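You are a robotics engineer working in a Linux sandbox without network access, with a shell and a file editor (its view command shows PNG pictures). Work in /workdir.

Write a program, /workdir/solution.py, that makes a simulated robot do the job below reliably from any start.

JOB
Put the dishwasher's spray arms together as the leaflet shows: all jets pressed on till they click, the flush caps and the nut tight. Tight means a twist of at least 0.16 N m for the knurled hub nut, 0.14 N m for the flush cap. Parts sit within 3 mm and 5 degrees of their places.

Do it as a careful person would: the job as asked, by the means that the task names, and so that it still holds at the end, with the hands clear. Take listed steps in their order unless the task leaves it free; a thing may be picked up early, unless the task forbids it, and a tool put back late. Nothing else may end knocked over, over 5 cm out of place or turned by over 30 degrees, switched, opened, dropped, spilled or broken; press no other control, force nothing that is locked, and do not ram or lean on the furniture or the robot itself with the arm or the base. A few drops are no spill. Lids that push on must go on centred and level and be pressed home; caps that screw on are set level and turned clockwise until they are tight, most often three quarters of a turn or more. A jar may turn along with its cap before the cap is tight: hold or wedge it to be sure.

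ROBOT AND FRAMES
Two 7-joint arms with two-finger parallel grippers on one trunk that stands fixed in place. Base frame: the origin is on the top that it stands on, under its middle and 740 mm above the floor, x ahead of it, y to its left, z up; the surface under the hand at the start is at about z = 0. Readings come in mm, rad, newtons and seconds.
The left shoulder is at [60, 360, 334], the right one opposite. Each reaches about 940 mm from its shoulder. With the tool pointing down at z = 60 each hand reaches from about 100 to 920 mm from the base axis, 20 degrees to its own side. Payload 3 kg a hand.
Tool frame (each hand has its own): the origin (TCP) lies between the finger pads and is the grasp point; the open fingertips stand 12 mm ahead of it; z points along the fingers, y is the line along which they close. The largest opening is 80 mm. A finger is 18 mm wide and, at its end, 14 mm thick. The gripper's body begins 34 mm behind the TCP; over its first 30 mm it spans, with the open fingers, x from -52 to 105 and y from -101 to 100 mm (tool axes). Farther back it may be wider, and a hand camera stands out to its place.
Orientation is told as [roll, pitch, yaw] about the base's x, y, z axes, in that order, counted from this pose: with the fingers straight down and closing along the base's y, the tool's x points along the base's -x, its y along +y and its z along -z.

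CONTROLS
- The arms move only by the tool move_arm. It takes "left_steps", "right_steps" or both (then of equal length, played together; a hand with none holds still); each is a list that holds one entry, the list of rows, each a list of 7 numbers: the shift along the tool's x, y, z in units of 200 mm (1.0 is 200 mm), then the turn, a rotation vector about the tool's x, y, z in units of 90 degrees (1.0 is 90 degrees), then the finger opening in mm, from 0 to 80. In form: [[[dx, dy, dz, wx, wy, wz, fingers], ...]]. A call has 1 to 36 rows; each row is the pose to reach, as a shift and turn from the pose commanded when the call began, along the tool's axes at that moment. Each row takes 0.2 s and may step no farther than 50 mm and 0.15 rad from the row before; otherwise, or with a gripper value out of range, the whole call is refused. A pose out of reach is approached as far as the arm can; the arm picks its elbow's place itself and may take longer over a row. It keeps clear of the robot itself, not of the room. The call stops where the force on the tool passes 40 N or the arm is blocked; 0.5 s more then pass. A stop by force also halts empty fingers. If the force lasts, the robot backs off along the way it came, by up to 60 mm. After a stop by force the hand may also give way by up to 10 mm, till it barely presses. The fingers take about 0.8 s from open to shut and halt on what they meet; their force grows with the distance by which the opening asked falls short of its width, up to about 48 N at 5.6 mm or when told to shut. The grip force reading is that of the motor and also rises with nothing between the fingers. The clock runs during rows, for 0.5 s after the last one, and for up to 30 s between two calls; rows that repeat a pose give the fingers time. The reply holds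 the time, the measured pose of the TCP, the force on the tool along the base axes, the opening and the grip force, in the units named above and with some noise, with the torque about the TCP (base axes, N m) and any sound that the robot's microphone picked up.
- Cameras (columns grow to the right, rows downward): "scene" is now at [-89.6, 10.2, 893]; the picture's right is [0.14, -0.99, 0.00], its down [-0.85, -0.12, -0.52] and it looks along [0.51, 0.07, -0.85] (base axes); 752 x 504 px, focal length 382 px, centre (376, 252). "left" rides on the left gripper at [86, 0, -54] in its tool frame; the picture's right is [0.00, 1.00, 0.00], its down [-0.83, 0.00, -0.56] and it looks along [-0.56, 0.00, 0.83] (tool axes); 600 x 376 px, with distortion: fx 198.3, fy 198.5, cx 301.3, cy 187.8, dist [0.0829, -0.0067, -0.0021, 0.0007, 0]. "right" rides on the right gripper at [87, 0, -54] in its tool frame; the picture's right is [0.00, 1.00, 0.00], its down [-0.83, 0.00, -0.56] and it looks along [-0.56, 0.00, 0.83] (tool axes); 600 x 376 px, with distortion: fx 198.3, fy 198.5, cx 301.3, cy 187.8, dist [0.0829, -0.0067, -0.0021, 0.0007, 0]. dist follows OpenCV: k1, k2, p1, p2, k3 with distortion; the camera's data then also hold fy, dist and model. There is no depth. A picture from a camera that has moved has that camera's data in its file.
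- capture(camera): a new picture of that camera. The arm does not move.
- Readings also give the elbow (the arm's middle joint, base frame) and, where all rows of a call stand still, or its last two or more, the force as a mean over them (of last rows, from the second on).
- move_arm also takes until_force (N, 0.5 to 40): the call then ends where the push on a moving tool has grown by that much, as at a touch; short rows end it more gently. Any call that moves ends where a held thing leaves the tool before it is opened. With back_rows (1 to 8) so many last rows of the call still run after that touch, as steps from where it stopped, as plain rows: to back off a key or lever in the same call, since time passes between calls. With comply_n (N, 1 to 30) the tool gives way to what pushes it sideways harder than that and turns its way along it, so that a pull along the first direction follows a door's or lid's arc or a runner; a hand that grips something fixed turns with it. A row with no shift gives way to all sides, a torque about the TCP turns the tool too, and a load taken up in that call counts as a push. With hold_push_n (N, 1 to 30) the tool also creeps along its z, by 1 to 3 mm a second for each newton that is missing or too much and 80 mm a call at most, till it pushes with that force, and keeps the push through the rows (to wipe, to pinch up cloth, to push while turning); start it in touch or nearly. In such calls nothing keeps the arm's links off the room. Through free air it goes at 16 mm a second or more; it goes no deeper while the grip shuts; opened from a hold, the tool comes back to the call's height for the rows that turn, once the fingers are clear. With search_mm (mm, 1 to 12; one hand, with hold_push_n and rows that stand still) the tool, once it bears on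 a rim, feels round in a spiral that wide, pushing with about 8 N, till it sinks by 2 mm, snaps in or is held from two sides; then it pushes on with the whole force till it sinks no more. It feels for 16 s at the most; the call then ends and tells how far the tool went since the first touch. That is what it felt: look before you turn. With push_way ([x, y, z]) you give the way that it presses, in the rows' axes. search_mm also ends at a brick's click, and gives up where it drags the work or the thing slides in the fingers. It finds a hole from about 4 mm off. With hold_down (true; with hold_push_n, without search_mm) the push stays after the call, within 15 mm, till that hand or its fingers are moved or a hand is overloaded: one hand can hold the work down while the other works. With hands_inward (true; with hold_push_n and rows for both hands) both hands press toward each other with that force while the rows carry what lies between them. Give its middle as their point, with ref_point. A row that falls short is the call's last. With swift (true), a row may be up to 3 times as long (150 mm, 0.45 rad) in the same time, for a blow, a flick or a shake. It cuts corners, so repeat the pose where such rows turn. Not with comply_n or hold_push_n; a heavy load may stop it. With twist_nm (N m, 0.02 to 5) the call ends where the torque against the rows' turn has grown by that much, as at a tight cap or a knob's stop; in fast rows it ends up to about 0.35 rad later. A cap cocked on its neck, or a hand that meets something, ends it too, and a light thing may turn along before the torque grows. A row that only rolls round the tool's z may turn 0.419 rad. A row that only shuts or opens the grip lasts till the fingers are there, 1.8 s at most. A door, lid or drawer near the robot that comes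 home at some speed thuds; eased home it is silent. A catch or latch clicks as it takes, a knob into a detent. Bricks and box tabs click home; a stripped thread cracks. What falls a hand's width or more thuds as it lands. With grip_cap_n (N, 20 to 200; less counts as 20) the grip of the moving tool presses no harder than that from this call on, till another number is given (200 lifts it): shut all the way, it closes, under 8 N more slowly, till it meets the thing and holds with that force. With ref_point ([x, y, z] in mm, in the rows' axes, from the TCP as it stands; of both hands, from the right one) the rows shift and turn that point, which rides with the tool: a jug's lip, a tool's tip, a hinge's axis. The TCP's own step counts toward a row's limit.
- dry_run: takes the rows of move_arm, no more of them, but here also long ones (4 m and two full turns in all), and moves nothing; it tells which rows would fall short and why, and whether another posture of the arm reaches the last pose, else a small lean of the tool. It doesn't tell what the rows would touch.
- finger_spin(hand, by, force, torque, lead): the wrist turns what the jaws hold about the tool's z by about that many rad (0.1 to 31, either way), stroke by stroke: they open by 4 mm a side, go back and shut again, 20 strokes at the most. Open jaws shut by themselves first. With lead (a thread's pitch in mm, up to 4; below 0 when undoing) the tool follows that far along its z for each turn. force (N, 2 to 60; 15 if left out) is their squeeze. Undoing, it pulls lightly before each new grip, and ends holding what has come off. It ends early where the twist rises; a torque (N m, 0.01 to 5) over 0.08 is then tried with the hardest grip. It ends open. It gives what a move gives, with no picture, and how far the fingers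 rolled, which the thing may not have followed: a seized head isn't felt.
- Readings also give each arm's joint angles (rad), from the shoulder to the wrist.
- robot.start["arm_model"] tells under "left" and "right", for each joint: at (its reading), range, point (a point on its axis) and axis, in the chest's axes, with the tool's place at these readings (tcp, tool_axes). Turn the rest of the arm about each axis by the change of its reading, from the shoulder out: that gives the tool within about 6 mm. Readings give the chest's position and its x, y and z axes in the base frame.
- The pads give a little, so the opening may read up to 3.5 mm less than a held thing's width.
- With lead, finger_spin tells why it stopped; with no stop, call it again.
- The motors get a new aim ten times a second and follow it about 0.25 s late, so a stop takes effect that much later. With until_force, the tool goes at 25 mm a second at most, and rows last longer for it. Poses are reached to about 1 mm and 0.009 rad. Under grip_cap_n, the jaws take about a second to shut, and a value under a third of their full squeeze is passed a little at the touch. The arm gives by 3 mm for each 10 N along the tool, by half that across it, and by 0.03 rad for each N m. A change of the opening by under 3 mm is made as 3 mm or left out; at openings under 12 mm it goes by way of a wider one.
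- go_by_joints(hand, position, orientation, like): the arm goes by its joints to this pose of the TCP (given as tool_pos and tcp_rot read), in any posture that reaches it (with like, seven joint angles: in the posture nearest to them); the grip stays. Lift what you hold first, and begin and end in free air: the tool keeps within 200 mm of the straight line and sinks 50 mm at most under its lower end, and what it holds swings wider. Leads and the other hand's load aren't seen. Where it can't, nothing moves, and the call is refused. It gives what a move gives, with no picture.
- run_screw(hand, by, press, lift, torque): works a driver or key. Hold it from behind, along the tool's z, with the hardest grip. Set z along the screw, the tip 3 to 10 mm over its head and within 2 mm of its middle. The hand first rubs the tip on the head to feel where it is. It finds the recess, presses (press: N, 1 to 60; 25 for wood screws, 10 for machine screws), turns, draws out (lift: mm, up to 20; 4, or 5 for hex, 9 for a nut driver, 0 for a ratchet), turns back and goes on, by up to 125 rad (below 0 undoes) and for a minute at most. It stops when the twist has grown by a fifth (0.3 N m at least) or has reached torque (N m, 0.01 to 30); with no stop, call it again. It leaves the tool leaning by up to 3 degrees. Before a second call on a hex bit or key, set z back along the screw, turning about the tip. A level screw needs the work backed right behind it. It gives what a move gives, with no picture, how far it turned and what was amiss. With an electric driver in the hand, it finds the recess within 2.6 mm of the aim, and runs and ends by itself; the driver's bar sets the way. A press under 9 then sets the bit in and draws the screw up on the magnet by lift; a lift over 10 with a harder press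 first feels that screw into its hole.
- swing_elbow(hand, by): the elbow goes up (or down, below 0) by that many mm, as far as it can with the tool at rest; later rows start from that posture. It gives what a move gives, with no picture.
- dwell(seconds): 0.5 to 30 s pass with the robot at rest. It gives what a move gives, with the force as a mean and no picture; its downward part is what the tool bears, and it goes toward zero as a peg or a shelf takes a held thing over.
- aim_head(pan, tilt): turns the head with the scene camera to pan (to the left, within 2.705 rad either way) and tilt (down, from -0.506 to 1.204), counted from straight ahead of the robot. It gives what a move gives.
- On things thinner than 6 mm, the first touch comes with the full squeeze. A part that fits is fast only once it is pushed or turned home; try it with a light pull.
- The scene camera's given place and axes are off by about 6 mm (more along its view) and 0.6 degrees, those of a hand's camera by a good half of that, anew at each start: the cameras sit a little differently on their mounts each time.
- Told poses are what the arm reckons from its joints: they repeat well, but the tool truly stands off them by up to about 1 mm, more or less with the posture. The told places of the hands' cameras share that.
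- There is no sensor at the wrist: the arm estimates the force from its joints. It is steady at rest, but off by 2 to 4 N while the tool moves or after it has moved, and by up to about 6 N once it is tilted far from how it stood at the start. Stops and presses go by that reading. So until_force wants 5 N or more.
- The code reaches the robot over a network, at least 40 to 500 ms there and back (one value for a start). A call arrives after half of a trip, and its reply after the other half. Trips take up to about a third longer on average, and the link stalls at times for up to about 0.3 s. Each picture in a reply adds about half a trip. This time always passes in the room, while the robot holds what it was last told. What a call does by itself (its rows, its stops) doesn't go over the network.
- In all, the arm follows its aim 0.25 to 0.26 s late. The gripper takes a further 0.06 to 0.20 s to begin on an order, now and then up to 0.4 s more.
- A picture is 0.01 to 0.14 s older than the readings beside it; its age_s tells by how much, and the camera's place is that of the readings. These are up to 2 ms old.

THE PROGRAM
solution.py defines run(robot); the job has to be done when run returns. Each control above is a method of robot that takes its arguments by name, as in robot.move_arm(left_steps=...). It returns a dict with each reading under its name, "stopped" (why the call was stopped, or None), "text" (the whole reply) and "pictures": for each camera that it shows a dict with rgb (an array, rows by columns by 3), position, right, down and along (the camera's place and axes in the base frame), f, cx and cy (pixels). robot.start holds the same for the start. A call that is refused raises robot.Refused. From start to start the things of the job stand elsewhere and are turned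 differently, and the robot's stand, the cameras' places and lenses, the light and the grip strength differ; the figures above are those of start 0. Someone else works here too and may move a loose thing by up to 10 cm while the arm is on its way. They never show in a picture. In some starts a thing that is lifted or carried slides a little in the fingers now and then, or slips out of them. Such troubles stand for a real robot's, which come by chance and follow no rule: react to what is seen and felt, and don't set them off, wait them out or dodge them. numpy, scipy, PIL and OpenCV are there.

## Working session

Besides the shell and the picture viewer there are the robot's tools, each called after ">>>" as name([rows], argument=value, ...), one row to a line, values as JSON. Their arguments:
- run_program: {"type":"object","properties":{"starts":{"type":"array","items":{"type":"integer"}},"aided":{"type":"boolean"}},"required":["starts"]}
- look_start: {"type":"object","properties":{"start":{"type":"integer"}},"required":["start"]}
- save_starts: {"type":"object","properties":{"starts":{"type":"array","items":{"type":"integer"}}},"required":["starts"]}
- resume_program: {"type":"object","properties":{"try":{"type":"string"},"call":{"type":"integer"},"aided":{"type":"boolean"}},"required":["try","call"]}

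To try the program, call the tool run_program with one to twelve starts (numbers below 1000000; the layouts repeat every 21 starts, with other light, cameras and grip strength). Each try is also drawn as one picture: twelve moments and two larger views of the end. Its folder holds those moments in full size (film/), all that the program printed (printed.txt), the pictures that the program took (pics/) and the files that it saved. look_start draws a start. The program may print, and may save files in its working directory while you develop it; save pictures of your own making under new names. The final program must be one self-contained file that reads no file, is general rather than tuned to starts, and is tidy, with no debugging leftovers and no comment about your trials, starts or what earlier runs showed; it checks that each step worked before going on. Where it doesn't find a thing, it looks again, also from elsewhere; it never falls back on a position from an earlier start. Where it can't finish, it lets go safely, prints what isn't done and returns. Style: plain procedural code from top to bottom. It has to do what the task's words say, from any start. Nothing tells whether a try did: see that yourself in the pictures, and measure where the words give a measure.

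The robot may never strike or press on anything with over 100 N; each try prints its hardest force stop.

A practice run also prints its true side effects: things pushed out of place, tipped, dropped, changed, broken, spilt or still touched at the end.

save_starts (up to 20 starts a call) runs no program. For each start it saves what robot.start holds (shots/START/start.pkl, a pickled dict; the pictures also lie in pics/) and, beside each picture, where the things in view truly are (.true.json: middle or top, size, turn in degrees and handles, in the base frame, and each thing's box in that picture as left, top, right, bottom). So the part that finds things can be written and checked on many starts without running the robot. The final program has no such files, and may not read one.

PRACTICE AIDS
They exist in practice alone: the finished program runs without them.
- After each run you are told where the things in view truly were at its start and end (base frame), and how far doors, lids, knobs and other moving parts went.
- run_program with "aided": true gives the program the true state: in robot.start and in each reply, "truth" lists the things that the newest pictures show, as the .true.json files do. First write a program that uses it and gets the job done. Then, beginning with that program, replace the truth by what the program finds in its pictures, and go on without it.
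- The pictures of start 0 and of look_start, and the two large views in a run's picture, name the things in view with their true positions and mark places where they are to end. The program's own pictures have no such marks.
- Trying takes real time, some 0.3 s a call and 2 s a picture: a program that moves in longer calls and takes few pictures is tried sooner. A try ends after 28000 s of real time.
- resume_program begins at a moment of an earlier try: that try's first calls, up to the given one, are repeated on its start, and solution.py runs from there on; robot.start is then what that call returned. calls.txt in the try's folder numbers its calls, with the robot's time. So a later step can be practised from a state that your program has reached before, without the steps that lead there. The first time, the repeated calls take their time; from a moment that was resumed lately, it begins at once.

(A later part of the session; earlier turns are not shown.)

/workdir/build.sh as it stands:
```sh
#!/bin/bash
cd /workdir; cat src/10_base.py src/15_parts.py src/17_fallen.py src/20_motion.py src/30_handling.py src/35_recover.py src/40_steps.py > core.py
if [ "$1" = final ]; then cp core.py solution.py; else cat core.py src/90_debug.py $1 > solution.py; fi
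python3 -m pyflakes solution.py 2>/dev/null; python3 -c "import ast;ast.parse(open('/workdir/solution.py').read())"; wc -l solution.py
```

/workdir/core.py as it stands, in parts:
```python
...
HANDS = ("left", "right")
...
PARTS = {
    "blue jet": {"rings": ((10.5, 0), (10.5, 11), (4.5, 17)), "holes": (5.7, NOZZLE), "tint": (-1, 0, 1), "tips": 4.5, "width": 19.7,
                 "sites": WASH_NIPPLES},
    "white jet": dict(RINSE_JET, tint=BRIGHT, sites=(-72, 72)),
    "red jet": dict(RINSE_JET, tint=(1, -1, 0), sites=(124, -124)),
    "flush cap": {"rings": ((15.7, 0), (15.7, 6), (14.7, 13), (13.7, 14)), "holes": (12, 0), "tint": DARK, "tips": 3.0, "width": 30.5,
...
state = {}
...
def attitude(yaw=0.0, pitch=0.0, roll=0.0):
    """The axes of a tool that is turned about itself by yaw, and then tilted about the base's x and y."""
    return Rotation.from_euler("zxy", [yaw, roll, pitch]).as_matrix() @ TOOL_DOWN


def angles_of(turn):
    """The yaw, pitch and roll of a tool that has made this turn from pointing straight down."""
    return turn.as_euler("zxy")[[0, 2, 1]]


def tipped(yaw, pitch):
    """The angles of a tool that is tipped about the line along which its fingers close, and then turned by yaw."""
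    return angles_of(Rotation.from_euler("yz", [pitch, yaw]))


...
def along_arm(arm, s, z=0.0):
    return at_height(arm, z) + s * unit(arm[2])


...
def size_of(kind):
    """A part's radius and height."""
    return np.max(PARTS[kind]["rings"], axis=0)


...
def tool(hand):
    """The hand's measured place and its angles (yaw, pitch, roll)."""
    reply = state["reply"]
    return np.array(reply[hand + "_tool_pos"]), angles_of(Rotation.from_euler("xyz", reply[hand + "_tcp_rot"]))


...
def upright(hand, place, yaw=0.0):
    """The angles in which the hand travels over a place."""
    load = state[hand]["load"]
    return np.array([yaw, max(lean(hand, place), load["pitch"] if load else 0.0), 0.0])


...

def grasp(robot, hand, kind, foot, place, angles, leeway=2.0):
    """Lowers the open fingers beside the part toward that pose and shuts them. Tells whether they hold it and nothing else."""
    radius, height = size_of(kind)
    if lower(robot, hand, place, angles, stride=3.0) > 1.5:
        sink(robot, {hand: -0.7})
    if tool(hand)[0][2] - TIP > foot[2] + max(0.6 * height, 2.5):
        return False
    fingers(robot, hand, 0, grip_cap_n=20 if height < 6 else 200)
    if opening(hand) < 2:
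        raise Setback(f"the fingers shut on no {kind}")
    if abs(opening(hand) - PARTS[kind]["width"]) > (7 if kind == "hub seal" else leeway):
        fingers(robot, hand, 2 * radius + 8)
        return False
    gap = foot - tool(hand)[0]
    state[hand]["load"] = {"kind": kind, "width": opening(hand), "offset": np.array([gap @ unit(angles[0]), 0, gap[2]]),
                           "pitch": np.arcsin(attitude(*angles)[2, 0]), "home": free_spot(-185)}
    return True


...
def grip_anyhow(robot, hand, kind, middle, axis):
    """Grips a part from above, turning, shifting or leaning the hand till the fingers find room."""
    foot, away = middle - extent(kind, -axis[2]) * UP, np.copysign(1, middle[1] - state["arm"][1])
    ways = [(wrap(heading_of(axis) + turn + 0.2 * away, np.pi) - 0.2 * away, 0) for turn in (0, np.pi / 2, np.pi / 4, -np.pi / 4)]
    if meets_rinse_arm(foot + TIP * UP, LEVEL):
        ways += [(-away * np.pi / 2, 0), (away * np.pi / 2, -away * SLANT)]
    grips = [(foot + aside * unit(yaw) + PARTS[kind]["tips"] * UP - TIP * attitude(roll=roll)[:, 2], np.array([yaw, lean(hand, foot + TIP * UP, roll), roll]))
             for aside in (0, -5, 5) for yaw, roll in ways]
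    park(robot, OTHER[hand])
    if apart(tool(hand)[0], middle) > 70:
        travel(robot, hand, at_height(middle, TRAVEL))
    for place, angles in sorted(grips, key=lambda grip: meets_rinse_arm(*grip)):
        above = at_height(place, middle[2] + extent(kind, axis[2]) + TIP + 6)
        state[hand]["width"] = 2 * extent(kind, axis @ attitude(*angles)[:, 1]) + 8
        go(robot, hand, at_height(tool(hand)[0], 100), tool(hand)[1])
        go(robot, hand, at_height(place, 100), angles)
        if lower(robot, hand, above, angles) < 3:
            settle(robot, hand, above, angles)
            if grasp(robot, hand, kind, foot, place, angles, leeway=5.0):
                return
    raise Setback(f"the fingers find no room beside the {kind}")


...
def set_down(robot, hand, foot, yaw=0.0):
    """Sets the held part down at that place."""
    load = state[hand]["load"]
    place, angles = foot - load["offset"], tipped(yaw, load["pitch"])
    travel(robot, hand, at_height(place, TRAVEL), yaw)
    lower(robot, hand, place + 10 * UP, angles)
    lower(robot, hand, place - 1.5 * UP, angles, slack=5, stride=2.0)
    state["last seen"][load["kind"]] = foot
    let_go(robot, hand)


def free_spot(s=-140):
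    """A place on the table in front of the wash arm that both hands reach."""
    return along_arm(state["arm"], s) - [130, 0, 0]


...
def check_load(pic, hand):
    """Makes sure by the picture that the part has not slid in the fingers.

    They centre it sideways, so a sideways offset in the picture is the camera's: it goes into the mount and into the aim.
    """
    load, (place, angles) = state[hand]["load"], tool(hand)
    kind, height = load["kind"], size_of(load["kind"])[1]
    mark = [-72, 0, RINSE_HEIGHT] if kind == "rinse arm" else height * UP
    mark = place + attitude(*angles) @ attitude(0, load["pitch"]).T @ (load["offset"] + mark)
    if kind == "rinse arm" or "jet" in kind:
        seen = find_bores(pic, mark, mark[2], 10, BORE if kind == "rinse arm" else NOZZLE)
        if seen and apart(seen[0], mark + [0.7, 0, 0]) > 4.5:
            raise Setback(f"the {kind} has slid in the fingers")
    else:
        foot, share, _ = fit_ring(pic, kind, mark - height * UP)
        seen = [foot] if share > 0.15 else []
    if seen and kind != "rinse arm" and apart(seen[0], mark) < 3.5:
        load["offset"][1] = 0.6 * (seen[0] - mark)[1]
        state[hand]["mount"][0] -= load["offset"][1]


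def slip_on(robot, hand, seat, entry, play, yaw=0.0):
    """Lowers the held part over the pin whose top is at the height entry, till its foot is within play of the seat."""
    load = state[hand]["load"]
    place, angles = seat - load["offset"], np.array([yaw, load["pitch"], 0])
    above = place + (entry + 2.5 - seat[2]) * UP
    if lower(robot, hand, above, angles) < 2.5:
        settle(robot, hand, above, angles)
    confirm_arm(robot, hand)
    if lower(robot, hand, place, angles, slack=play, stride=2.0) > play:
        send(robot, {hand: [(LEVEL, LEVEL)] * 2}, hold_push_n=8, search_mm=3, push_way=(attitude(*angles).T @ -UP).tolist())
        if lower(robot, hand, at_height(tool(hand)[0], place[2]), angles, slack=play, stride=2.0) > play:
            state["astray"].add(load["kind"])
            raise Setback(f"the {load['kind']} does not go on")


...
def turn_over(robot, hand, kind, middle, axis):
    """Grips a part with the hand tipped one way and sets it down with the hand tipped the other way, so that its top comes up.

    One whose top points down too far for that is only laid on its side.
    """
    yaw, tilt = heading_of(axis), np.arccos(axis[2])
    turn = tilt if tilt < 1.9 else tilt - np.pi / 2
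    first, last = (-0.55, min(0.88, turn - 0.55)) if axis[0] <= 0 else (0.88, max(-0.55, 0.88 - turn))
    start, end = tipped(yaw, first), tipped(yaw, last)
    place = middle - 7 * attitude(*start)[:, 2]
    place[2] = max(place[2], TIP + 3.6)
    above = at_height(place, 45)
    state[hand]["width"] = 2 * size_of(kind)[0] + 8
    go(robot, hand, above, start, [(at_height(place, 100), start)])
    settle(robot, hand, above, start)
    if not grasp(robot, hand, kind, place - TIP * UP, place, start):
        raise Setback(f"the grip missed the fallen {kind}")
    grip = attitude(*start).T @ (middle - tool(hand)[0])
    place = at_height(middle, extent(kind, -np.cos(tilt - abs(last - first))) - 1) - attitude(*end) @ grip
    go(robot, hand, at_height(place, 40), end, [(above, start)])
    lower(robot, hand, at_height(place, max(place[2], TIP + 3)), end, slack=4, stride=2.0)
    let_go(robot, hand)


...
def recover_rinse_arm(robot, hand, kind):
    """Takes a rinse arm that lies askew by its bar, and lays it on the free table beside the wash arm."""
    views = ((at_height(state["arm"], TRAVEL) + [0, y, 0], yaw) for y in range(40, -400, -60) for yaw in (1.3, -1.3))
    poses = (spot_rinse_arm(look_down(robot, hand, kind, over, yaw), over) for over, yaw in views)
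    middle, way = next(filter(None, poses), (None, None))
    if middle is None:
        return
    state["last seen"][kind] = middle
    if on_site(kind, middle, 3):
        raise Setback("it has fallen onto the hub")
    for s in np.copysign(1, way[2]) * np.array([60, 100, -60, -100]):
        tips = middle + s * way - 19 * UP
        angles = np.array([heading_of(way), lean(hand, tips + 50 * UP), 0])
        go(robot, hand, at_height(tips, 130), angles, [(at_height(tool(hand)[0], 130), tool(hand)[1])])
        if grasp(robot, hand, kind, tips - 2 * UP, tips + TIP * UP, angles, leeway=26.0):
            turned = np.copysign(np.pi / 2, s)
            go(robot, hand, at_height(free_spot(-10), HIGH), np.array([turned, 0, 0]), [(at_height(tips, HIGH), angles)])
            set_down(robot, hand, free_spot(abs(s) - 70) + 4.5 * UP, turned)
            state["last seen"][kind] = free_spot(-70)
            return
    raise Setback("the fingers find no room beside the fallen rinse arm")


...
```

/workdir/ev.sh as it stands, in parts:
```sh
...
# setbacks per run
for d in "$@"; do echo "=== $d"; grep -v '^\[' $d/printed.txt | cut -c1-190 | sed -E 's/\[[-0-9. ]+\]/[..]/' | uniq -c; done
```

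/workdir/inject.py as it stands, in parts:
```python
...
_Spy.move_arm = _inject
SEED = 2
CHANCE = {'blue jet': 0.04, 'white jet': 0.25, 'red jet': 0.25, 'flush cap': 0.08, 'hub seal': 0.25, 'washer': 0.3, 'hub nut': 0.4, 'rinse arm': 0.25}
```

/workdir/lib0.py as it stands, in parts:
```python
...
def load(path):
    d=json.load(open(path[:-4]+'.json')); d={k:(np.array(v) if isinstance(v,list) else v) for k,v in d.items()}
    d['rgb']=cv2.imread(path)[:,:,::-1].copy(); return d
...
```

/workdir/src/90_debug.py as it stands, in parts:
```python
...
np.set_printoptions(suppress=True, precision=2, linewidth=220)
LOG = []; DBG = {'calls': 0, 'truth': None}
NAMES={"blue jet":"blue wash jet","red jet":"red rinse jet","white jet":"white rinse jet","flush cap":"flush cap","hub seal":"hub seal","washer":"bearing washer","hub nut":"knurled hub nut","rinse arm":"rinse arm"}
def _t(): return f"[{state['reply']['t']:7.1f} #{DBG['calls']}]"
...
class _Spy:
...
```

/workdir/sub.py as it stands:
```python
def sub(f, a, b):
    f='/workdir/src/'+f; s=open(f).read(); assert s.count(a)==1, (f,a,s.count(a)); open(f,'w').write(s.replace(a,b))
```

```bash
cd /workdir && cat > /tmp/fix.py <<'E'
import sys,re; sys.path.insert(0,'/workdir')
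from sub import sub
sub('10_base.py','''def tipped(yaw, pitch):
    """The angles of a tool that is tipped about the line along which its fingers close, and then turned by yaw."""
    return angles_of(Rotation.from_euler("yz", [pitch, yaw]))
''','''def swivelled(angles, yaw):
    """The angles of a tool after a further turn about the vertical."""
    return angles_of(Rotation.from_euler("z", yaw) * Rotation.from_euler("zxy", np.array(angles)[[0, 2, 1]]))
''')
sub('35_recover.py','start, end = tipped(yaw, first), tipped(yaw, last)','start, end = (swivelled((0, pitch, 0), yaw) for pitch in (first, last))')
sub('20_motion.py','load["pitch"] if load else 0.0','load["tilt"][1] if load else 0.0')
sub('30_handling.py','''"pitch": np.arcsin(attitude(*angles)[2, 0]), "home": free_spot(-185)}''','''"tilt": swivelled(angles, -angles[0]), "home": free_spot(185)}''')
sub('30_handling.py','tipped(yaw, load["pitch"])','swivelled(load["tilt"], yaw)')
sub('30_handling.py','attitude(0, load["pitch"]).T','attitude(*load["tilt"]).T')
sub('30_handling.py','np.array([yaw, load["pitch"], 0])','swivelled(load["tilt"], yaw)')
sub('30_handling.py','''def free_spot(s=-140):
    """A place on the table in front of the wash arm that both hands reach."""
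    return along_arm(state["arm"], s) - [130, 0, 0]
''','''def before_arm(s):
    """A place on the table between the robot and the wash arm."""
    return along_arm(state["arm"], s) - [130, 0, 0]


def free_spot(out=140):
    """Such a place that both hands reach, clear of the hub."""
    return before_arm(out if state["arm"][1] < -30 else -out)
''')
sub('35_recover.py','free_spot(-10)','before_arm(-10)')
sub('35_recover.py','free_spot(abs(s) - 70)','before_arm(abs(s) - 70)')
sub('35_recover.py','free_spot(-70)','before_arm(-70)')
sub('30_handling.py','''def grasp(robot, hand, kind, foot, place, angles, leeway=2.0):
    """Lowers the open fingers beside the part toward that pose and shuts them. Tells whether they hold it and nothing else."""
''','''def grasp(robot, hand, kind, foot, place, angles, leeway=2.0, taller=0.0):
    """Lowers the open fingers beside the part toward that pose and shuts them. Tells whether they hold it and nothing else.

    leeway is the error allowed in its width; taller is what a tilt adds to its height.
    """
''')
sub('30_handling.py','foot[2] + max(0.6 * height, 2.5):','foot[2] + max(0.6 * height, 2.5) + 0.65 * taller:')
sub('30_handling.py','place, angles, leeway=5.0):','place, angles, 5.0, 2 * (middle[2] - foot[2]) - size_of(kind)[1]):')
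sub('90_debug.py','''LOG = []; DBG''','''import builtins as _bi
_dbgf = open('dbg.txt', 'w')
def print(*a):
    _bi.print(*a, file=_dbgf, flush=True)
    if not str(a[0]).startswith('['): _bi.print(*[str(x)[:110] for x in a])
LOG = []; DBG''')
E
python3 /tmp/fix.py && sed -i 's/printed.txt/dbg.txt/' ev.sh && grep -n '"pitch"\|tipped(' src/*.py inject.py; sed -i 's/^SEED = 2/SEED = 2/' inject.py; ./build.sh inject.py; python3 - <<'E'
exec(open('/workdir/core.py').read())
for a in ([0,0.2,0],[-1.57,0.12,0],[1.57,0,-0.45],[0.05,0.3,0]):
    a=np.array(a); t=swivelled(a,-a[0]); print(t.round(3), np.abs(attitude(*swivelled(t,a[0]))-attitude(*a)).max())
E
```

```text
1492 solution.py
[0.  0.2 0. ] 5.551115123125783e-17
[-0.    0.   -0.12] 3.3306690738754696e-16
[-0.    0.45 -0.  ] 1.1102230246251565e-16
[0.002 0.3   0.015] 2.220446049250313e-16
```

```bash
cd /workdir && cat > inject.py <<'E'

# ---- practice only: lets parts fall while they are carried
_mv = _Spy.move_arm
INJ = {'rng': None, 'load': None, 'at': None, 'done': set()}
def _inject(s, **k):
    if INJ['rng'] is None: INJ['rng'] = np.random.default_rng(int(abs(s.start['left_tool_pos'][0]) * 10) + SEED)
    rng = INJ['rng']
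    if state['reply']['t'] > 3300: raise RuntimeError('practice time is up')
    for h in HANDS:
        load = state[h]['load']
        if load and h + '_steps' in k and set(k) <= {h + '_steps', 'until_force'}:
            if INJ['load'] is not load:
                INJ['load'] = load
                INJ['at'] = int(rng.choice(WHEN)) if DBG['step'] not in INJ['done'] and rng.random() < CHANCE.get(load['kind'], 0.3) else None
                INJ['done'].add(DBG['step'])
            if INJ['at'] is not None:
                INJ['at'] -= 1
                if INJ['at'] < 0 or 'until_force' in k:
                    INJ['at'] = None
                    rows = [list(r) for r in k[h + '_steps'][0]][:26]
                    j = int(rng.integers(len(rows)))
                    if 'until_force' in k: j = j * 2 // 3; rows = rows[:j + 1]
                    n = len(rows)
                    rows += [list(rows[-1]) for _ in range(9)]
                    for r in rows[j:j + 3]: r[6] = PARTS[load['kind']]['width'] + 10
                    print(_t(), 'INJECT', load['kind'], 'row', j, 'of', n, 'from', tool(h)[0], 'descent' if 'until_force' in k else '')
                    k = {h + '_steps': [rows]}
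    return _mv(s, **k)
_Spy.move_arm = _inject
SEED = 3
WHEN = [0, 1, 99, 99]
CHANCE = {'blue jet': 0.06, 'white jet': 0.3, 'red jet': 0.3, 'flush cap': 0.15, 'hub seal': 0.25, 'washer': 0.3, 'hub nut': 0.3, 'rinse arm': 0.2}
E
./build.sh inject.py
```

```text
1495 solution.py
```

>>> run_program(starts=[85,86,87,88,89,90,91,92,93,94,95,103], aided=true)

```text
start 85: the program ran to its end; ended at 1218 s after 979 calls; force stops 0; side effects: none; picture: runs/036_start85/film.png
truly, at the start (base frame, mm): wash arm middle [452.0, 33.0, 34.0], turned 89.0 degrees; hub seal middle [376.0, -363.0, 14.0], turned -88.0 degrees; rinse arm middle [485.0, -282.0, 15.0], turned -88.0 degrees; bearing washer middle [430.0, -361.0, 14.0], turned -88.0 degrees; knurled hub nut middle [488.0, -358.0, 11.0], turned -88.0 degrees; blue wash jet middle [325.0, 410.0, 13.0], turned -90.0 degrees; blue wash jet middle [551.0, 155.0, 9.0], turned -118.0 degrees; blue wash jet middle [383.0, 410.0, 13.0], turned -90.0 degrees; blue wash jet middle [549.0, 225.0, 9.0], turned 117.0 degrees; blue wash jet middle [440.0, 410.0, 13.0], turned -90.0 degrees; blue wash jet middle [414.0, 303.0, 13.0], turned 108.0 degrees; flush cap middle [548.0, -356.0, 11.0], turned -88.0 degrees; flush cap middle [606.0, -354.0, 11.0], turned -88.0 degrees; red rinse jet middle [498.0, 410.0, 13.0], turned -90.0 degrees; white rinse jet middle [411.0, 349.0, 13.0], turned -4.0 degrees; white rinse jet middle [555.0, 410.0, 13.0], turned -90.0 degrees
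truly, at the end (base frame, mm): wash arm middle [453.0, 32.0, 34.0], turned 88.0 degrees; rinse arm middle [452.0, 32.0, 43.0], turned -91.0 degrees; bearing washer middle [452.0, 32.0, 50.0], turned -89.0 degrees; knurled hub nut middle [453.0, 32.0, 59.0], turned -87.0 degrees; blue wash jet middle [450.0, -80.0, 29.0], turned -90.0 degrees; blue wash jet middle [457.0, 186.0, 29.0], turned -118.0 degrees; blue wash jet middle [449.0, -122.0, 29.0], turned -91.0 degrees; blue wash jet middle [456.0, 144.0, 29.0], turned 117.0 degrees; blue wash jet middle [451.0, -38.0, 29.0], turned -90.0 degrees; blue wash jet middle [454.0, 102.0, 29.0], turned 101.0 degrees; flush cap middle [447.0, -176.0, 27.0], turned -88.0 degrees; flush cap middle [458.0, 240.0, 27.0], turned -88.0 degrees; red rinse jet middle [328.0, 34.0, 56.0], turned -64.0 degrees; white rinse jet middle [380.0, 33.0, 56.0], turned -9.0 degrees; white rinse jet middle [524.0, 31.0, 56.0], turned -90.0 degrees; red rinse jet middle [576.0, 30.0, 56.0], turned 39.0 degrees
press on the blue jet at 70 mm: the blue jet is no longer where it was seen
put on the washer: the washer slipped out of the fingers
press on the white jet at 72 mm: the white jet slipped out of the fingers
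The spray arms are assembled.

start 86: the program ran to its end; ended at 1374 s after 1054 calls; force stops 1, the hardest at 40 N; side effects: none; picture: runs/036_start86/film.png
truly, at the start (base frame, mm): wash arm middle [437.0, 16.0, 34.0], turned -90.0 degrees; hub seal middle [338.0, -355.0, 14.0], turned -91.0 degrees; rinse arm middle [452.0, -280.0, 15.0], turned -91.0 degrees; bearing washer middle [392.0, -356.0, 14.0], turned -91.0 degrees; knurled hub nut middle [450.0, -357.0, 11.0], turned -91.0 degrees; blue wash jet middle [336.0, 392.0, 13.0], turned -83.0 degrees; blue wash jet middle [357.0, 333.0, 13.0], turned 51.0 degrees; blue wash jet middle [393.0, 399.0, 13.0], turned -83.0 degrees; blue wash jet middle [537.0, 172.0, 9.0], turned -120.0 degrees; blue wash jet middle [450.0, 405.0, 13.0], turned -83.0 degrees; blue wash jet middle [516.0, 236.0, 9.0], turned 33.0 degrees; flush cap middle [510.0, -359.0, 11.0], turned -91.0 degrees; flush cap middle [568.0, -360.0, 11.0], turned -91.0 degrees; red rinse jet middle [508.0, 412.0, 13.0], turned -83.0 degrees; white rinse jet middle [464.0, 348.0, 13.0], turned 44.0 degrees; white rinse jet middle [565.0, 419.0, 13.0], turned -83.0 degrees
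truly, at the end (base frame, mm): wash arm middle [435.0, 16.0, 34.0], turned -90.0 degrees; rinse arm middle [436.0, 15.0, 43.0], turned -90.0 degrees; knurled hub nut middle [435.0, 16.0, 59.0], turned -91.0 degrees; blue wash jet middle [435.0, -96.0, 29.0], turned -82.0 degrees; blue wash jet middle [435.0, -54.0, 29.0], turned 52.0 degrees; blue wash jet middle [435.0, -138.0, 29.0], turned -83.0 degrees; blue wash jet middle [435.0, 170.0, 29.0], turned -120.0 degrees; blue wash jet middle [435.0, 86.0, 29.0], turned -81.0 degrees; blue wash jet middle [435.0, 128.0, 29.0], turned 32.0 degrees; flush cap middle [436.0, -192.0, 27.0], turned -92.0 degrees; flush cap middle [434.0, 224.0, 27.0], turned -106.0 degrees; red rinse jet middle [312.0, 16.0, 56.0], turned -70.0 degrees; white rinse jet middle [364.0, 16.0, 56.0], turned 43.0 degrees; white rinse jet middle [508.0, 15.0, 56.0], turned -87.0 degrees; red rinse jet middle [560.0, 15.0, 56.0], turned 112.0 degrees; grey jet tray middle [454.0, 371.0, 6.0], turned -83.0 degrees
put on the washer: the washer slipped out of the fingers
press on the white jet at 72 mm: the white jet slipped out of the fingers
press on the white jet at 72 mm: the fingers shut on no white jet
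press on the red jet at -124 mm: the red jet slipped out of the fingers
The spray arms are assembled.

start 87: the program ran to its end; ended at 1296 s after 999 calls; force stops 0; side effects: none; picture: runs/036_start87/film.png
truly, at the start (base frame, mm): wash arm middle [485.0, 133.0, 34.0], turned -92.0 degrees; hub seal middle [352.0, -257.0, 14.0], turned -93.0 degrees; rinse arm middle [468.0, -187.0, 15.0], turned -93.0 degrees; bearing washer middle [406.0, -260.0, 14.0], turned -93.0 degrees; knurled hub nut middle [464.0, -263.0, 11.0], turned -93.0 degrees; blue wash jet middle [333.0, 501.0, 13.0], turned -86.0 degrees; blue wash jet middle [562.0, 286.0, 9.0], turned -88.0 degrees; blue wash jet middle [391.0, 504.0, 13.0], turned -86.0 degrees; blue wash jet middle [539.0, 407.0, 13.0], turned -59.0 degrees; blue wash jet middle [448.0, 508.0, 13.0], turned -86.0 degrees; blue wash jet middle [343.0, 434.0, 13.0], turned -108.0 degrees; flush cap middle [524.0, -267.0, 11.0], turned -93.0 degrees; flush cap middle [582.0, -270.0, 11.0], turned -93.0 degrees; red rinse jet middle [505.0, 511.0, 13.0], turned -86.0 degrees; white rinse jet middle [581.0, 338.0, 9.0], turned -94.0 degrees; white rinse jet middle [563.0, 515.0, 13.0], turned -86.0 degrees
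truly, at the end (base frame, mm): wash arm middle [484.0, 135.0, 34.0], turned -92.0 degrees; rinse arm middle [484.0, 136.0, 43.0], turned -93.0 degrees; bearing washer middle [484.0, 136.0, 50.0], turned -93.0 degrees; knurled hub nut middle [484.0, 135.0, 59.0], turned -93.0 degrees; blue wash jet middle [479.0, 23.0, 29.0], turned -87.0 degrees; blue wash jet middle [489.0, 247.0, 29.0], turned -88.0 degrees; blue wash jet middle [477.0, -19.0, 29.0], turned -86.0 degrees; blue wash jet middle [491.0, 289.0, 29.0], turned -59.0 degrees; blue wash jet middle [487.0, 205.0, 29.0], turned -115.0 degrees; blue wash jet middle [481.0, 65.0, 29.0], turned -109.0 degrees; flush cap middle [475.0, -73.0, 27.0], turned -94.0 degrees; flush cap middle [493.0, 343.0, 27.0], turned -93.0 degrees; red rinse jet middle [608.0, 130.0, 56.0], turned -87.0 degrees; white rinse jet middle [556.0, 132.0, 56.0], turned -94.0 degrees; white rinse jet middle [412.0, 139.0, 56.0], turned -86.0 degrees; red rinse jet middle [360.0, 141.0, 56.0], turned -170.0 degrees
press on the blue jet at 70 mm: the blue jet slipped out of the fingers
put on the hub seal: the hub seal slipped out of the fingers
put on the hub seal: it is not in its place
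put on the hub nut: the hub nut slipped out of the fingers
press on the red jet at -124 mm: the red jet slipped out of the fingers
The spray arms are assembled.

start 88: the program ran to its end; ended at 1360 s after 922 calls; force stops 0; side effects: none; picture: runs/036_start88/film.png
truly, at the start (base frame, mm): wash arm middle [420.0, 18.0, 34.0], turned -95.0 degrees; hub seal middle [328.0, -360.0, 14.0], turned -90.0 degrees; rinse arm middle [440.0, -283.0, 15.0], turned -90.0 degrees; bearing washer middle [382.0, -360.0, 14.0], turned -90.0 degrees; knurled hub nut middle [440.0, -360.0, 11.0], turned -90.0 degrees; blue wash jet middle [325.0, 410.0, 13.0], turned -90.0 degrees; blue wash jet middle [565.0, 217.0, 9.0], turned 13.0 degrees; blue wash jet middle [383.0, 410.0, 13.0], turned -90.0 degrees; blue wash jet middle [440.0, 317.0, 13.0], turned -81.0 degrees; blue wash jet middle [440.0, 410.0, 13.0], turned -90.0 degrees; blue wash jet middle [516.0, 241.0, 9.0], turned -167.0 degrees; flush cap middle [500.0, -360.0, 11.0], turned -90.0 degrees; flush cap middle [558.0, -360.0, 11.0], turned -90.0 degrees; red rinse jet middle [498.0, 410.0, 13.0], turned -90.0 degrees; white rinse jet middle [490.0, 313.0, 13.0], turned 22.0 degrees; white rinse jet middle [555.0, 410.0, 13.0], turned -90.0 degrees
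truly, at the end (base frame, mm): wash arm middle [420.0, 15.0, 34.0], turned -95.0 degrees; rinse arm middle [420.0, 15.0, 43.0], turned -95.0 degrees; bearing washer middle [420.0, 15.0, 50.0], turned -96.0 degrees; knurled hub nut middle [420.0, 15.0, 59.0], turned 118.0 degrees; blue wash jet middle [427.0, 85.0, 29.0], turned -90.0 degrees; blue wash jet middle [435.0, 169.0, 29.0], turned 13.0 degrees; blue wash jet middle [414.0, -55.0, 29.0], turned -92.0 degrees; blue wash jet middle [406.0, -138.0, 29.0], turned -81.0 degrees; blue wash jet middle [410.0, -96.0, 29.0], turned -90.0 degrees; blue wash jet middle [431.0, 127.0, 29.0], turned -167.0 degrees; flush cap middle [401.0, -192.0, 27.0], turned -90.0 degrees; flush cap middle [440.0, 222.0, 27.0], turned -90.0 degrees; red rinse jet middle [544.0, 5.0, 56.0], turned -90.0 degrees; white rinse jet middle [348.0, 21.0, 56.0], turned 24.0 degrees; white rinse jet middle [492.0, 9.0, 56.0], turned -90.0 degrees; red rinse jet middle [297.0, 25.0, 56.0], turned -49.0 degrees
truly, parts that move: burger press plunger slides from 0 (shut) to 85 (open) mm: -0 at the start, -0 to -0 on the way, -0 at the end
press on the blue jet at -70 mm: the blue jet is no longer where it was seen
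put on the hub nut: the hub nut slipped out of the fingers
put on the hub nut: it is not in its place
The spray arms are assembled.

start 89: the program ran to its end; ended at 1394 s after 912 calls; force stops 0; side effects: none; picture: runs/036_start89/film.png
truly, at the start (base frame, mm): wash arm middle [436.0, 43.0, 34.0], turned -91.0 degrees; hub seal middle [356.0, -371.0, 14.0], turned -86.0 degrees; rinse arm middle [463.0, -286.0, 15.0], turned -86.0 degrees; bearing washer middle [410.0, -367.0, 14.0], turned -86.0 degrees; knurled hub nut middle [468.0, -363.0, 11.0], turned -86.0 degrees; blue wash jet middle [327.0, 416.0, 13.0], turned -90.0 degrees; blue wash jet middle [326.0, 333.0, 13.0], turned 78.0 degrees; blue wash jet middle [385.0, 416.0, 13.0], turned -90.0 degrees; blue wash jet middle [422.0, 351.0, 13.0], turned -66.0 degrees; blue wash jet middle [442.0, 417.0, 13.0], turned -90.0 degrees; blue wash jet middle [550.0, 203.0, 9.0], turned 49.0 degrees; flush cap middle [528.0, -359.0, 11.0], turned -86.0 degrees; flush cap middle [586.0, -355.0, 11.0], turned -86.0 degrees; red rinse jet middle [500.0, 417.0, 13.0], turned -90.0 degrees; white rinse jet middle [566.0, 326.0, 13.0], turned -30.0 degrees; white rinse jet middle [557.0, 418.0, 13.0], turned -90.0 degrees
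truly, at the end (base frame, mm): wash arm middle [434.0, 42.0, 34.0], turned -91.0 degrees; rinse arm middle [434.0, 42.0, 43.0], turned -90.0 degrees; bearing washer middle [434.0, 42.0, 50.0], turned -82.0 degrees; knurled hub nut middle [434.0, 42.0, 59.0], turned -77.0 degrees; blue wash jet middle [435.0, 112.0, 29.0], turned -89.0 degrees; blue wash jet middle [436.0, 154.0, 29.0], turned 78.0 degrees; blue wash jet middle [433.0, -28.0, 29.0], turned -89.0 degrees; blue wash jet middle [432.0, -112.0, 29.0], turned -65.0 degrees; blue wash jet middle [433.0, -70.0, 29.0], turned -89.0 degrees; blue wash jet middle [437.0, 196.0, 29.0], turned 49.0 degrees; flush cap middle [431.0, -166.0, 27.0], turned -84.0 degrees; flush cap middle [437.0, 250.0, 27.0], turned -85.0 degrees; red rinse jet middle [558.0, 42.0, 56.0], turned -89.0 degrees; white rinse jet middle [506.0, 42.0, 56.0], turned -30.0 degrees; white rinse jet middle [362.0, 42.0, 56.0], turned -88.0 degrees; red rinse jet middle [310.0, 42.0, 56.0], turned -133.0 degrees
put on the left flush cap: the flush cap slipped out of the fingers
The spray arms are assembled.

start 90: the program ran to its end; ended at 1594 s after 1212 calls; force stops 0; side effects: none; picture: runs/036_start90/film.png
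truly, at the start (base frame, mm): wash arm middle [447.0, 107.0, 34.0], turned -86.0 degrees; hub seal middle [328.0, -260.0, 14.0], turned -90.0 degrees; rinse arm middle [440.0, -183.0, 15.0], turned -90.0 degrees; bearing washer middle [382.0, -260.0, 14.0], turned -90.0 degrees; knurled hub nut middle [440.0, -260.0, 11.0], turned -90.0 degrees; blue wash jet middle [334.0, 534.0, 13.0], turned -85.0 degrees; blue wash jet middle [324.0, 378.0, 9.0], turned -85.0 degrees; blue wash jet middle [392.0, 538.0, 13.0], turned -85.0 degrees; blue wash jet middle [540.0, 255.0, 9.0], turned 21.0 degrees; blue wash jet middle [449.0, 543.0, 13.0], turned -85.0 degrees; blue wash jet middle [597.0, 451.0, 13.0], turned 84.0 degrees; flush cap middle [500.0, -260.0, 11.0], turned -90.0 degrees; flush cap middle [558.0, -260.0, 11.0], turned -90.0 degrees; red rinse jet middle [506.0, 547.0, 13.0], turned -85.0 degrees; white rinse jet middle [401.0, 440.0, 13.0], turned -172.0 degrees; white rinse jet middle [564.0, 552.0, 13.0], turned -85.0 degrees
truly, at the end (base frame, mm): wash arm middle [451.0, 106.0, 34.0], turned -87.0 degrees; rinse arm middle [452.0, 106.0, 43.0], turned -87.0 degrees; bearing washer middle [451.0, 106.0, 50.0], turned 168.0 degrees; knurled hub nut middle [451.0, 106.0, 59.0], turned -90.0 degrees; blue wash jet middle [457.0, -6.0, 29.0], turned -83.0 degrees; blue wash jet middle [448.0, 176.0, 29.0], turned -86.0 degrees; blue wash jet middle [459.0, -47.0, 29.0], turned -85.0 degrees; blue wash jet middle [444.0, 260.0, 29.0], turned 20.0 degrees; blue wash jet middle [455.0, 36.0, 29.0], turned -86.0 degrees; blue wash jet middle [446.0, 218.0, 29.0], turned 82.0 degrees; flush cap middle [462.0, -101.0, 27.0], turned -102.0 degrees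; flush cap middle [441.0, 314.0, 27.0], turned -91.0 degrees; red rinse jet middle [576.0, 113.0, 56.0], turned -86.0 degrees; white rinse jet middle [380.0, 102.0, 56.0], turned -171.0 degrees; white rinse jet middle [524.0, 110.0, 56.0], turned -83.0 degrees; red rinse jet middle [328.0, 100.0, 56.0], turned -23.0 degrees
put on the left flush cap: the flush cap slipped out of the fingers
put on the rinse arm: the rinse arm slipped out of the fingers
put on the washer: the washer slipped out of the fingers
put on the hub nut: the hub nut slipped out of the fingers
press on the white jet at -72 mm: the white jet slipped out of the fingers
press on the white jet at 72 mm: the white jet slipped out of the fingers
The spray arms are assembled.

start 91: the program ran to its end; ended at 2504 s after 1711 calls; force stops 0; side effects: none; picture: runs/036_start91/film.png
truly, at the start (base frame, mm): wash arm middle [476.0, 122.0, 34.0], turned 89.0 degrees; hub seal middle [328.0, -260.0, 14.0], turned -90.0 degrees; rinse arm middle [440.0, -183.0, 15.0], turned -90.0 degrees; bearing washer middle [382.0, -260.0, 14.0], turned -90.0 degrees; knurled hub nut middle [440.0, -260.0, 11.0], turned -90.0 degrees; blue wash jet middle [325.0, 510.0, 13.0], turned -90.0 degrees; blue wash jet middle [324.0, 365.0, 9.0], turned 174.0 degrees; blue wash jet middle [383.0, 510.0, 13.0], turned -90.0 degrees; blue wash jet middle [397.0, 449.0, 13.0], turned -83.0 degrees; blue wash jet middle [440.0, 510.0, 13.0], turned -90.0 degrees; blue wash jet middle [564.0, 288.0, 9.0], turned 78.0 degrees; flush cap middle [500.0, -260.0, 11.0], turned -90.0 degrees; flush cap middle [558.0, -260.0, 11.0], turned -90.0 degrees; red rinse jet middle [498.0, 510.0, 13.0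], turned -90.0 degrees; white rinse jet middle [529.0, 451.0, 13.0], turned -31.0 degrees; white rinse jet middle [555.0, 510.0, 13.0], turned -90.0 degrees
truly, at the end (base frame, mm): wash arm middle [468.0, 121.0, 34.0], turned 88.0 degrees; rinse arm middle [468.0, 121.0, 43.0], turned -92.0 degrees; bearing washer middle [468.0, 121.0, 50.0], turned -85.0 degrees; knurled hub nut middle [468.0, 121.0, 59.0], turned -90.0 degrees; blue wash jet middle [475.0, 275.0, 29.0], turned -91.0 degrees; blue wash jet middle [466.0, 51.0, 29.0], turned -107.0 degrees; blue wash jet middle [464.0, 9.0, 29.0], turned -65.0 degrees; blue wash jet middle [462.0, -33.0, 29.0], turned -82.0 degrees; blue wash jet middle [473.0, 233.0, 29.0], turned -91.0 degrees; blue wash jet middle [471.0, 191.0, 29.0], turned 90.0 degrees; flush cap middle [460.0, -87.0, 27.0], turned 178.0 degrees; flush cap middle [477.0, 329.0, 27.0], turned -85.0 degrees; red rinse jet middle [344.0, 124.0, 56.0], turned -90.0 degrees; white rinse jet middle [540.0, 119.0, 56.0], turned 111.0 degrees; white rinse jet middle [396.0, 123.0, 56.0], turned -90.0 degrees; red rinse jet middle [592.0, 118.0, 56.0], turned -162.0 degrees
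press on the blue jet at -112 mm: the blue jet slipped out of the fingers
press on the blue jet at -112 mm: the blue jet slipped out of the fingers
press on the blue jet at -70 mm: the grip missed the blue jet
press on the blue jet at -70 mm: the blue jet has slid in the fingers
press on the blue jet at 70 mm: the blue jet slipped out of the fingers
put on the right flush cap: the flush cap slipped out of the fingers
put on the right flush cap: it is not in its place
put on the left flush cap: the flush cap slipped out of the fingers
put on the washer: the washer slipped out of the fingers
press on the white jet at -72 mm: the white jet slipped out of the fingers
press on the white jet at 72 mm: no loose white jet is to be seen
The spray arms are assembled.

start 92: the program ran to its end; ended at 1440 s after 951 calls; force stops 0; side effects: none; picture: runs/036_start92/film.png
truly, at the start (base frame, mm): wash arm middle [441.0, -38.0, 34.0], turned -93.0 degrees; hub seal middle [338.0, -418.0, 14.0], turned -88.0 degrees; rinse arm middle [447.0, -337.0, 15.0], turned -88.0 degrees; bearing washer middle [392.0, -416.0, 14.0], turned -88.0 degrees; knurled hub nut middle [450.0, -414.0, 11.0], turned -88.0 degrees; blue wash jet middle [316.0, 380.0, 13.0], turned -85.0 degrees; blue wash jet middle [525.0, 183.0, 9.0], turned 20.0 degrees; blue wash jet middle [373.0, 385.0, 13.0], turned -85.0 degrees; blue wash jet middle [380.0, 292.0, 13.0], turned 132.0 degrees; blue wash jet middle [430.0, 390.0, 13.0], turned -85.0 degrees; blue wash jet middle [540.0, 226.0, 9.0], turned 9.0 degrees; flush cap middle [510.0, -412.0, 11.0], turned -88.0 degrees; flush cap middle [568.0, -410.0, 11.0], turned -88.0 degrees; red rinse jet middle [488.0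, 395.0, 13.0], turned -85.0 degrees; white rinse jet middle [531.0, 303.0, 13.0], turned 160.0 degrees; white rinse jet middle [545.0, 399.0, 13.0], turned -85.0 degrees
truly, at the end (base frame, mm): wash arm middle [431.0, -38.0, 34.0], turned -93.0 degrees; rinse arm middle [430.0, -38.0, 43.0], turned -93.0 degrees; bearing washer middle [430.0, -38.0, 50.0], turned -86.0 degrees; knurled hub nut middle [431.0, -38.0, 59.0], turned -88.0 degrees; blue wash jet middle [424.0, -149.0, 29.0], turned -85.0 degrees; blue wash jet middle [440.0, 116.0, 29.0], turned 20.0 degrees; blue wash jet middle [422.0, -191.0, 29.0], turned -83.0 degrees; blue wash jet middle [435.0, 32.0, 29.0], turned 132.0 degrees; blue wash jet middle [427.0, -107.0, 29.0], turned -85.0 degrees; blue wash jet middle [438.0, 74.0, 29.0], turned 8.0 degrees; flush cap middle [419.0, -245.0, 27.0], turned -88.0 degrees; flush cap middle [443.0, 170.0, 27.0], turned -87.0 degrees; red rinse jet middle [554.0, -43.0, 56.0], turned -70.0 degrees; white rinse jet middle [502.0, -41.0, 56.0], turned 161.0 degrees; white rinse jet middle [358.0, -34.0, 56.0], turned -84.0 degrees; red rinse jet middle [306.0, -32.0, 56.0], turned -16.0 degrees
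press on the blue jet at -154 mm: the blue jet is no longer where it was seen
put on the hub seal: the hub seal slipped out of the fingers
put on the rinse arm: the rinse arm slipped out of the fingers
press on the red jet at 124 mm: the red jet slipped out of the fingers
The spray arms are assembled.

start 93: the program ran to its end; ended at 2423 s after 1308 calls; force stops 0; side effects: none; picture: runs/036_start93/film.png
truly, at the start (base frame, mm): wash arm middle [454.0, 109.0, 34.0], turned -87.0 degrees; hub seal middle [344.0, -264.0, 14.0], turned -88.0 degrees; rinse arm middle [454.0, -184.0, 15.0], turned -88.0 degrees; bearing washer middle [398.0, -263.0, 14.0], turned -88.0 degrees; knurled hub nut middle [456.0, -261.0, 11.0], turned -88.0 degrees; blue wash jet middle [325.0, 510.0, 13.0], turned -90.0 degrees; blue wash jet middle [336.0, 419.0, 13.0], turned -5.0 degrees; blue wash jet middle [382.0, 510.0, 13.0], turned -90.0 degrees; blue wash jet middle [537.0, 454.0, 13.0], turned -31.0 degrees; blue wash jet middle [440.0, 510.0, 13.0], turned -90.0 degrees; blue wash jet middle [418.0, 439.0, 13.0], turned 73.0 degrees; flush cap middle [516.0, -259.0, 11.0], turned -88.0 degrees; flush cap middle [574.0, -258.0, 11.0], turned -88.0 degrees; red rinse jet middle [497.0, 510.0, 13.0], turned -90.0 degrees; white rinse jet middle [395.0, 403.0, 13.0], turned 15.0 degrees; white rinse jet middle [555.0, 510.0, 13.0], turned -90.0 degrees
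truly, at the end (base frame, mm): wash arm middle [451.0, 112.0, 34.0], turned -89.0 degrees; rinse arm middle [451.0, 112.0, 43.0], turned 91.0 degrees; knurled hub nut middle [451.0, 112.0, 59.0], turned -89.0 degrees; blue wash jet middle [449.0, 224.0, 29.0], turned -93.0 degrees; blue wash jet middle [449.0, 182.0, 29.0], turned -8.0 degrees; blue wash jet middle [453.0, 0.0, 29.0], turned 176.0 degrees; blue wash jet middle [448.0, 266.0, 29.0], turned -28.0 degrees; blue wash jet middle [452.0, 42.0, 29.0], turned -92.0 degrees; blue wash jet middle [454.0, -42.0, 29.0], turned -140.0 degrees; flush cap middle [455.0, -96.0, 27.0], turned -90.0 degrees; flush cap middle [447.0, 320.0, 27.0], turned -88.0 degrees; red rinse jet middle [575.0, 115.0, 56.0], turned -90.0 degrees; white rinse jet middle [379.0, 111.0, 56.0], turned 15.0 degrees; white rinse jet middle [523.0, 114.0, 56.0], turned -88.0 degrees; red rinse jet middle [327.0, 110.0, 56.0], turned 13.0 degrees; grey jet tray middle [440.0, 478.0, 6.0], turned -89.0 degrees
press on the blue jet at -154 mm: the blue jet slipped out of the fingers
press on the blue jet at -112 mm: the blue jet slipped out of the fingers
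put on the hub seal: the hub seal slipped out of the fingers
put on the hub seal: it is not in its place
put on the rinse arm: the rinse arm slipped out of the fingers
put on the hub nut: the hub nut slipped out of the fingers
press on the red jet at -124 mm: the red jet slipped out of the fingers
The spray arms are assembled.

start 94: the program ran to its end; ended at 1588 s after 929 calls; force stops 1, the hardest at 40 N; side effects: none; picture: runs/036_start94/film.png
truly, at the start (base frame, mm): wash arm middle [452.0, 121.0, 34.0], turned -85.0 degrees; hub seal middle [363.0, -264.0, 14.0], turned -92.0 degrees; rinse arm middle [477.0, -190.0, 15.0], turned -92.0 degrees; bearing washer middle [417.0, -265.0, 14.0], turned -92.0 degrees; knurled hub nut middle [475.0, -267.0, 11.0], turned -92.0 degrees; blue wash jet middle [325.0, 510.0, 13.0], turned -90.0 degrees; blue wash jet middle [323.0, 368.0, 9.0], turned 30.0 degrees; blue wash jet middle [383.0, 510.0, 13.0], turned -90.0 degrees; blue wash jet middle [369.0, 452.0, 13.0], turned 142.0 degrees; blue wash jet middle [440.0, 510.0, 13.0], turned -90.0 degrees; blue wash jet middle [517.0, 408.0, 13.0], turned 179.0 degrees; flush cap middle [534.0, -269.0, 11.0], turned -92.0 degrees; flush cap middle [592.0, -270.0, 11.0], turned -92.0 degrees; red rinse jet middle [498.0, 510.0, 13.0], turned -90.0 degrees; white rinse jet middle [403.0, 404.0, 13.0], turned -153.0 degrees; white rinse jet middle [555.0, 510.0, 13.0], turned -90.0 degrees
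truly, at the end (base frame, mm): wash arm middle [454.0, 118.0, 34.0], turned -86.0 degrees; rinse arm middle [453.0, 118.0, 43.0], turned -86.0 degrees; bearing washer middle [453.0, 118.0, 50.0], turned -92.0 degrees; knurled hub nut middle [454.0, 118.0, 59.0], turned -92.0 degrees; blue wash jet middle [445.0, 230.0, 29.0], turned -91.0 degrees; blue wash jet middle [442.0, 271.0, 29.0], turned 118.0 degrees; blue wash jet middle [462.0, 6.0, 29.0], turned -91.0 degrees; blue wash jet middle [465.0, -36.0, 29.0], turned 142.0 degrees; blue wash jet middle [459.0, 48.0, 29.0], turned -91.0 degrees; blue wash jet middle [448.0, 188.0, 29.0], turned 178.0 degrees; flush cap middle [469.0, -90.0, 27.0], turned -93.0 degrees; flush cap middle [438.0, 325.0, 27.0], turned -113.0 degrees; red rinse jet middle [577.0, 127.0, 56.0], turned -90.0 degrees; white rinse jet middle [381.0, 113.0, 56.0], turned -128.0 degrees; white rinse jet middle [525.0, 123.0, 56.0], turned -96.0 degrees; red rinse jet middle [329.0, 109.0, 56.0], turned -125.0 degrees
press on the blue jet at 154 mm: the grip missed the blue jet
press on the white jet at -72 mm: the white jet slipped out of the fingers
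press on the white jet at 72 mm: the white jet slipped out of the fingers
The spray arms are assembled.

start 95: the program ran to its end; ended at 1718 s after 1001 calls; force stops 0; side effects: none; picture: runs/036_start95/film.png
truly, at the start (base frame, mm): wash arm middle [471.0, 68.0, 34.0], turned -92.0 degrees; hub seal middle [336.0, -308.0, 14.0], turned -89.0 degrees; rinse arm middle [446.0, -229.0, 15.0], turned -89.0 degrees; bearing washer middle [390.0, -307.0, 14.0], turned -89.0 degrees; knurled hub nut middle [448.0, -306.0, 11.0], turned -89.0 degrees; blue wash jet middle [325.0, 460.0, 13.0], turned -90.0 degrees; blue wash jet middle [437.0, 382.0, 13.0], turned 104.0 degrees; blue wash jet middle [383.0, 460.0, 13.0], turned -90.0 degrees; blue wash jet middle [370.0, 317.0, 9.0], turned 82.0 degrees; blue wash jet middle [440.0, 460.0, 13.0], turned -90.0 degrees; blue wash jet middle [533.0, 409.0, 13.0], turned -171.0 degrees; flush cap middle [508.0, -305.0, 11.0], turned -89.0 degrees; flush cap middle [566.0, -304.0, 11.0], turned -89.0 degrees; red rinse jet middle [498.0, 460.0, 13.0], turned -90.0 degrees; white rinse jet middle [554.0, 297.0, 9.0], turned -125.0 degrees; white rinse jet middle [555.0, 460.0, 13.0], turned -90.0 degrees
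truly, at the end (base frame, mm): wash arm middle [478.0, 66.0, 34.0], turned -91.0 degrees; rinse arm middle [477.0, 65.0, 43.0], turned -91.0 degrees; bearing washer middle [478.0, 65.0, 50.0], turned -90.0 degrees; knurled hub nut middle [478.0, 66.0, 59.0], turned -89.0 degrees; blue wash jet middle [476.0, -46.0, 29.0], turned 157.0 degrees; blue wash jet middle [479.0, 136.0, 29.0], turned 104.0 degrees; blue wash jet middle [475.0, -88.0, 29.0], turned -90.0 degrees; blue wash jet middle [477.0, -4.0, 29.0], turned 170.0 degrees; blue wash jet middle [480.0, 178.0, 29.0], turned -91.0 degrees; blue wash jet middle [481.0, 220.0, 29.0], turned -171.0 degrees; flush cap middle [474.0, -142.0, 27.0], turned -71.0 degrees; flush cap middle [482.0, 274.0, 27.0], turned -88.0 degrees; red rinse jet middle [601.0, 64.0, 56.0], turned -90.0 degrees; white rinse jet middle [549.0, 65.0, 56.0], turned -124.0 degrees; white rinse jet middle [405.0, 66.0, 56.0], turned -90.0 degrees; red rinse jet middle [353.0, 67.0, 56.0], turned -167.0 degrees
truly, parts that move: burger press plunger slides from 0 (shut) to 85 (open) mm: -0 at the start, -0 to -0 on the way, -0 at the end; salad spinner lid turns from 0 (shut) to 105 (open) degrees: -0 at the start, -0 to -0 on the way, -0 at the end
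press on the blue jet at -112 mm: the blue jet slipped out of the fingers
press on the blue jet at -70 mm: the grip missed the blue jet
The spray arms are assembled.

start 103: the program ran to its end; ended at 1622 s after 1157 calls; force stops 0; side effects: none; picture: runs/036_start103/film.png
truly, at the start (base frame, mm): wash arm middle [425.0, -75.0, 34.0], turned -95.0 degrees; hub seal middle [359.0, -468.0, 14.0], turned -90.0 degrees; rinse arm middle [471.0, -391.0, 15.0], turned -90.0 degrees; bearing washer middle [413.0, -468.0, 14.0], turned -90.0 degrees; knurled hub nut middle [471.0, -468.0, 11.0], turned -90.0 degrees; blue wash jet middle [319.0, 359.0, 13.0], turned -93.0 degrees; blue wash jet middle [459.0, 255.0, 13.0], turned -105.0 degrees; blue wash jet middle [376.0, 355.0, 13.0], turned -93.0 degrees; blue wash jet middle [536.0, 255.0, 13.0], turned 96.0 degrees; blue wash jet middle [433.0, 352.0, 13.0], turned -93.0 degrees; blue wash jet middle [536.0, 123.0, 9.0], turned -89.0 degrees; flush cap middle [531.0, -468.0, 11.0], turned -90.0 degrees; flush cap middle [589.0, -468.0, 11.0], turned -90.0 degrees; red rinse jet middle [491.0, 348.0, 13.0], turned -93.0 degrees; white rinse jet middle [568.0, 75.0, 9.0], turned -143.0 degrees; white rinse jet middle [548.0, 345.0, 13.0], turned -93.0 degrees
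truly, at the end (base frame, mm): wash arm middle [427.0, -72.0, 34.0], turned -97.0 degrees; rinse arm middle [427.0, -72.0, 43.0], turned -96.0 degrees; bearing washer middle [427.0, -73.0, 50.0], turned -90.0 degrees; knurled hub nut middle [427.0, -72.0, 59.0], turned -90.0 degrees; blue wash jet middle [435.0, -3.0, 29.0], turned -95.0 degrees; blue wash jet middle [410.0, -225.0, 29.0], turned -105.0 degrees; blue wash jet middle [440.0, 39.0, 29.0], turned -93.0 degrees; blue wash jet middle [415.0, -184.0, 29.0], turned 95.0 degrees; blue wash jet middle [445.0, 81.0, 29.0], turned -96.0 degrees; blue wash jet middle [419.0, -142.0, 29.0], turned -88.0 degrees; flush cap middle [404.0, -279.0, 27.0], turned 102.0 degrees; flush cap middle [451.0, 134.0, 27.0], turned -91.0 degrees; red rinse jet middle [550.0, -85.0, 56.0], turned -92.0 degrees; white rinse jet middle [498.0, -79.0, 56.0], turned -161.0 degrees; white rinse jet middle [355.0, -65.0, 56.0], turned -92.0 degrees; red rinse jet middle [303.0, -60.0, 56.0], turned -140.0 degrees
press on the blue jet at 70 mm: the blue jet is no longer where it was seen
press on the blue jet at 112 mm: the blue jet slipped out of the fingers
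put on the right flush cap: the flush cap slipped out of the fingers
put on the right flush cap: it is not in its place
press on the white jet at 72 mm: the white jet slipped out of the fingers
The spray arms are assembled.
```

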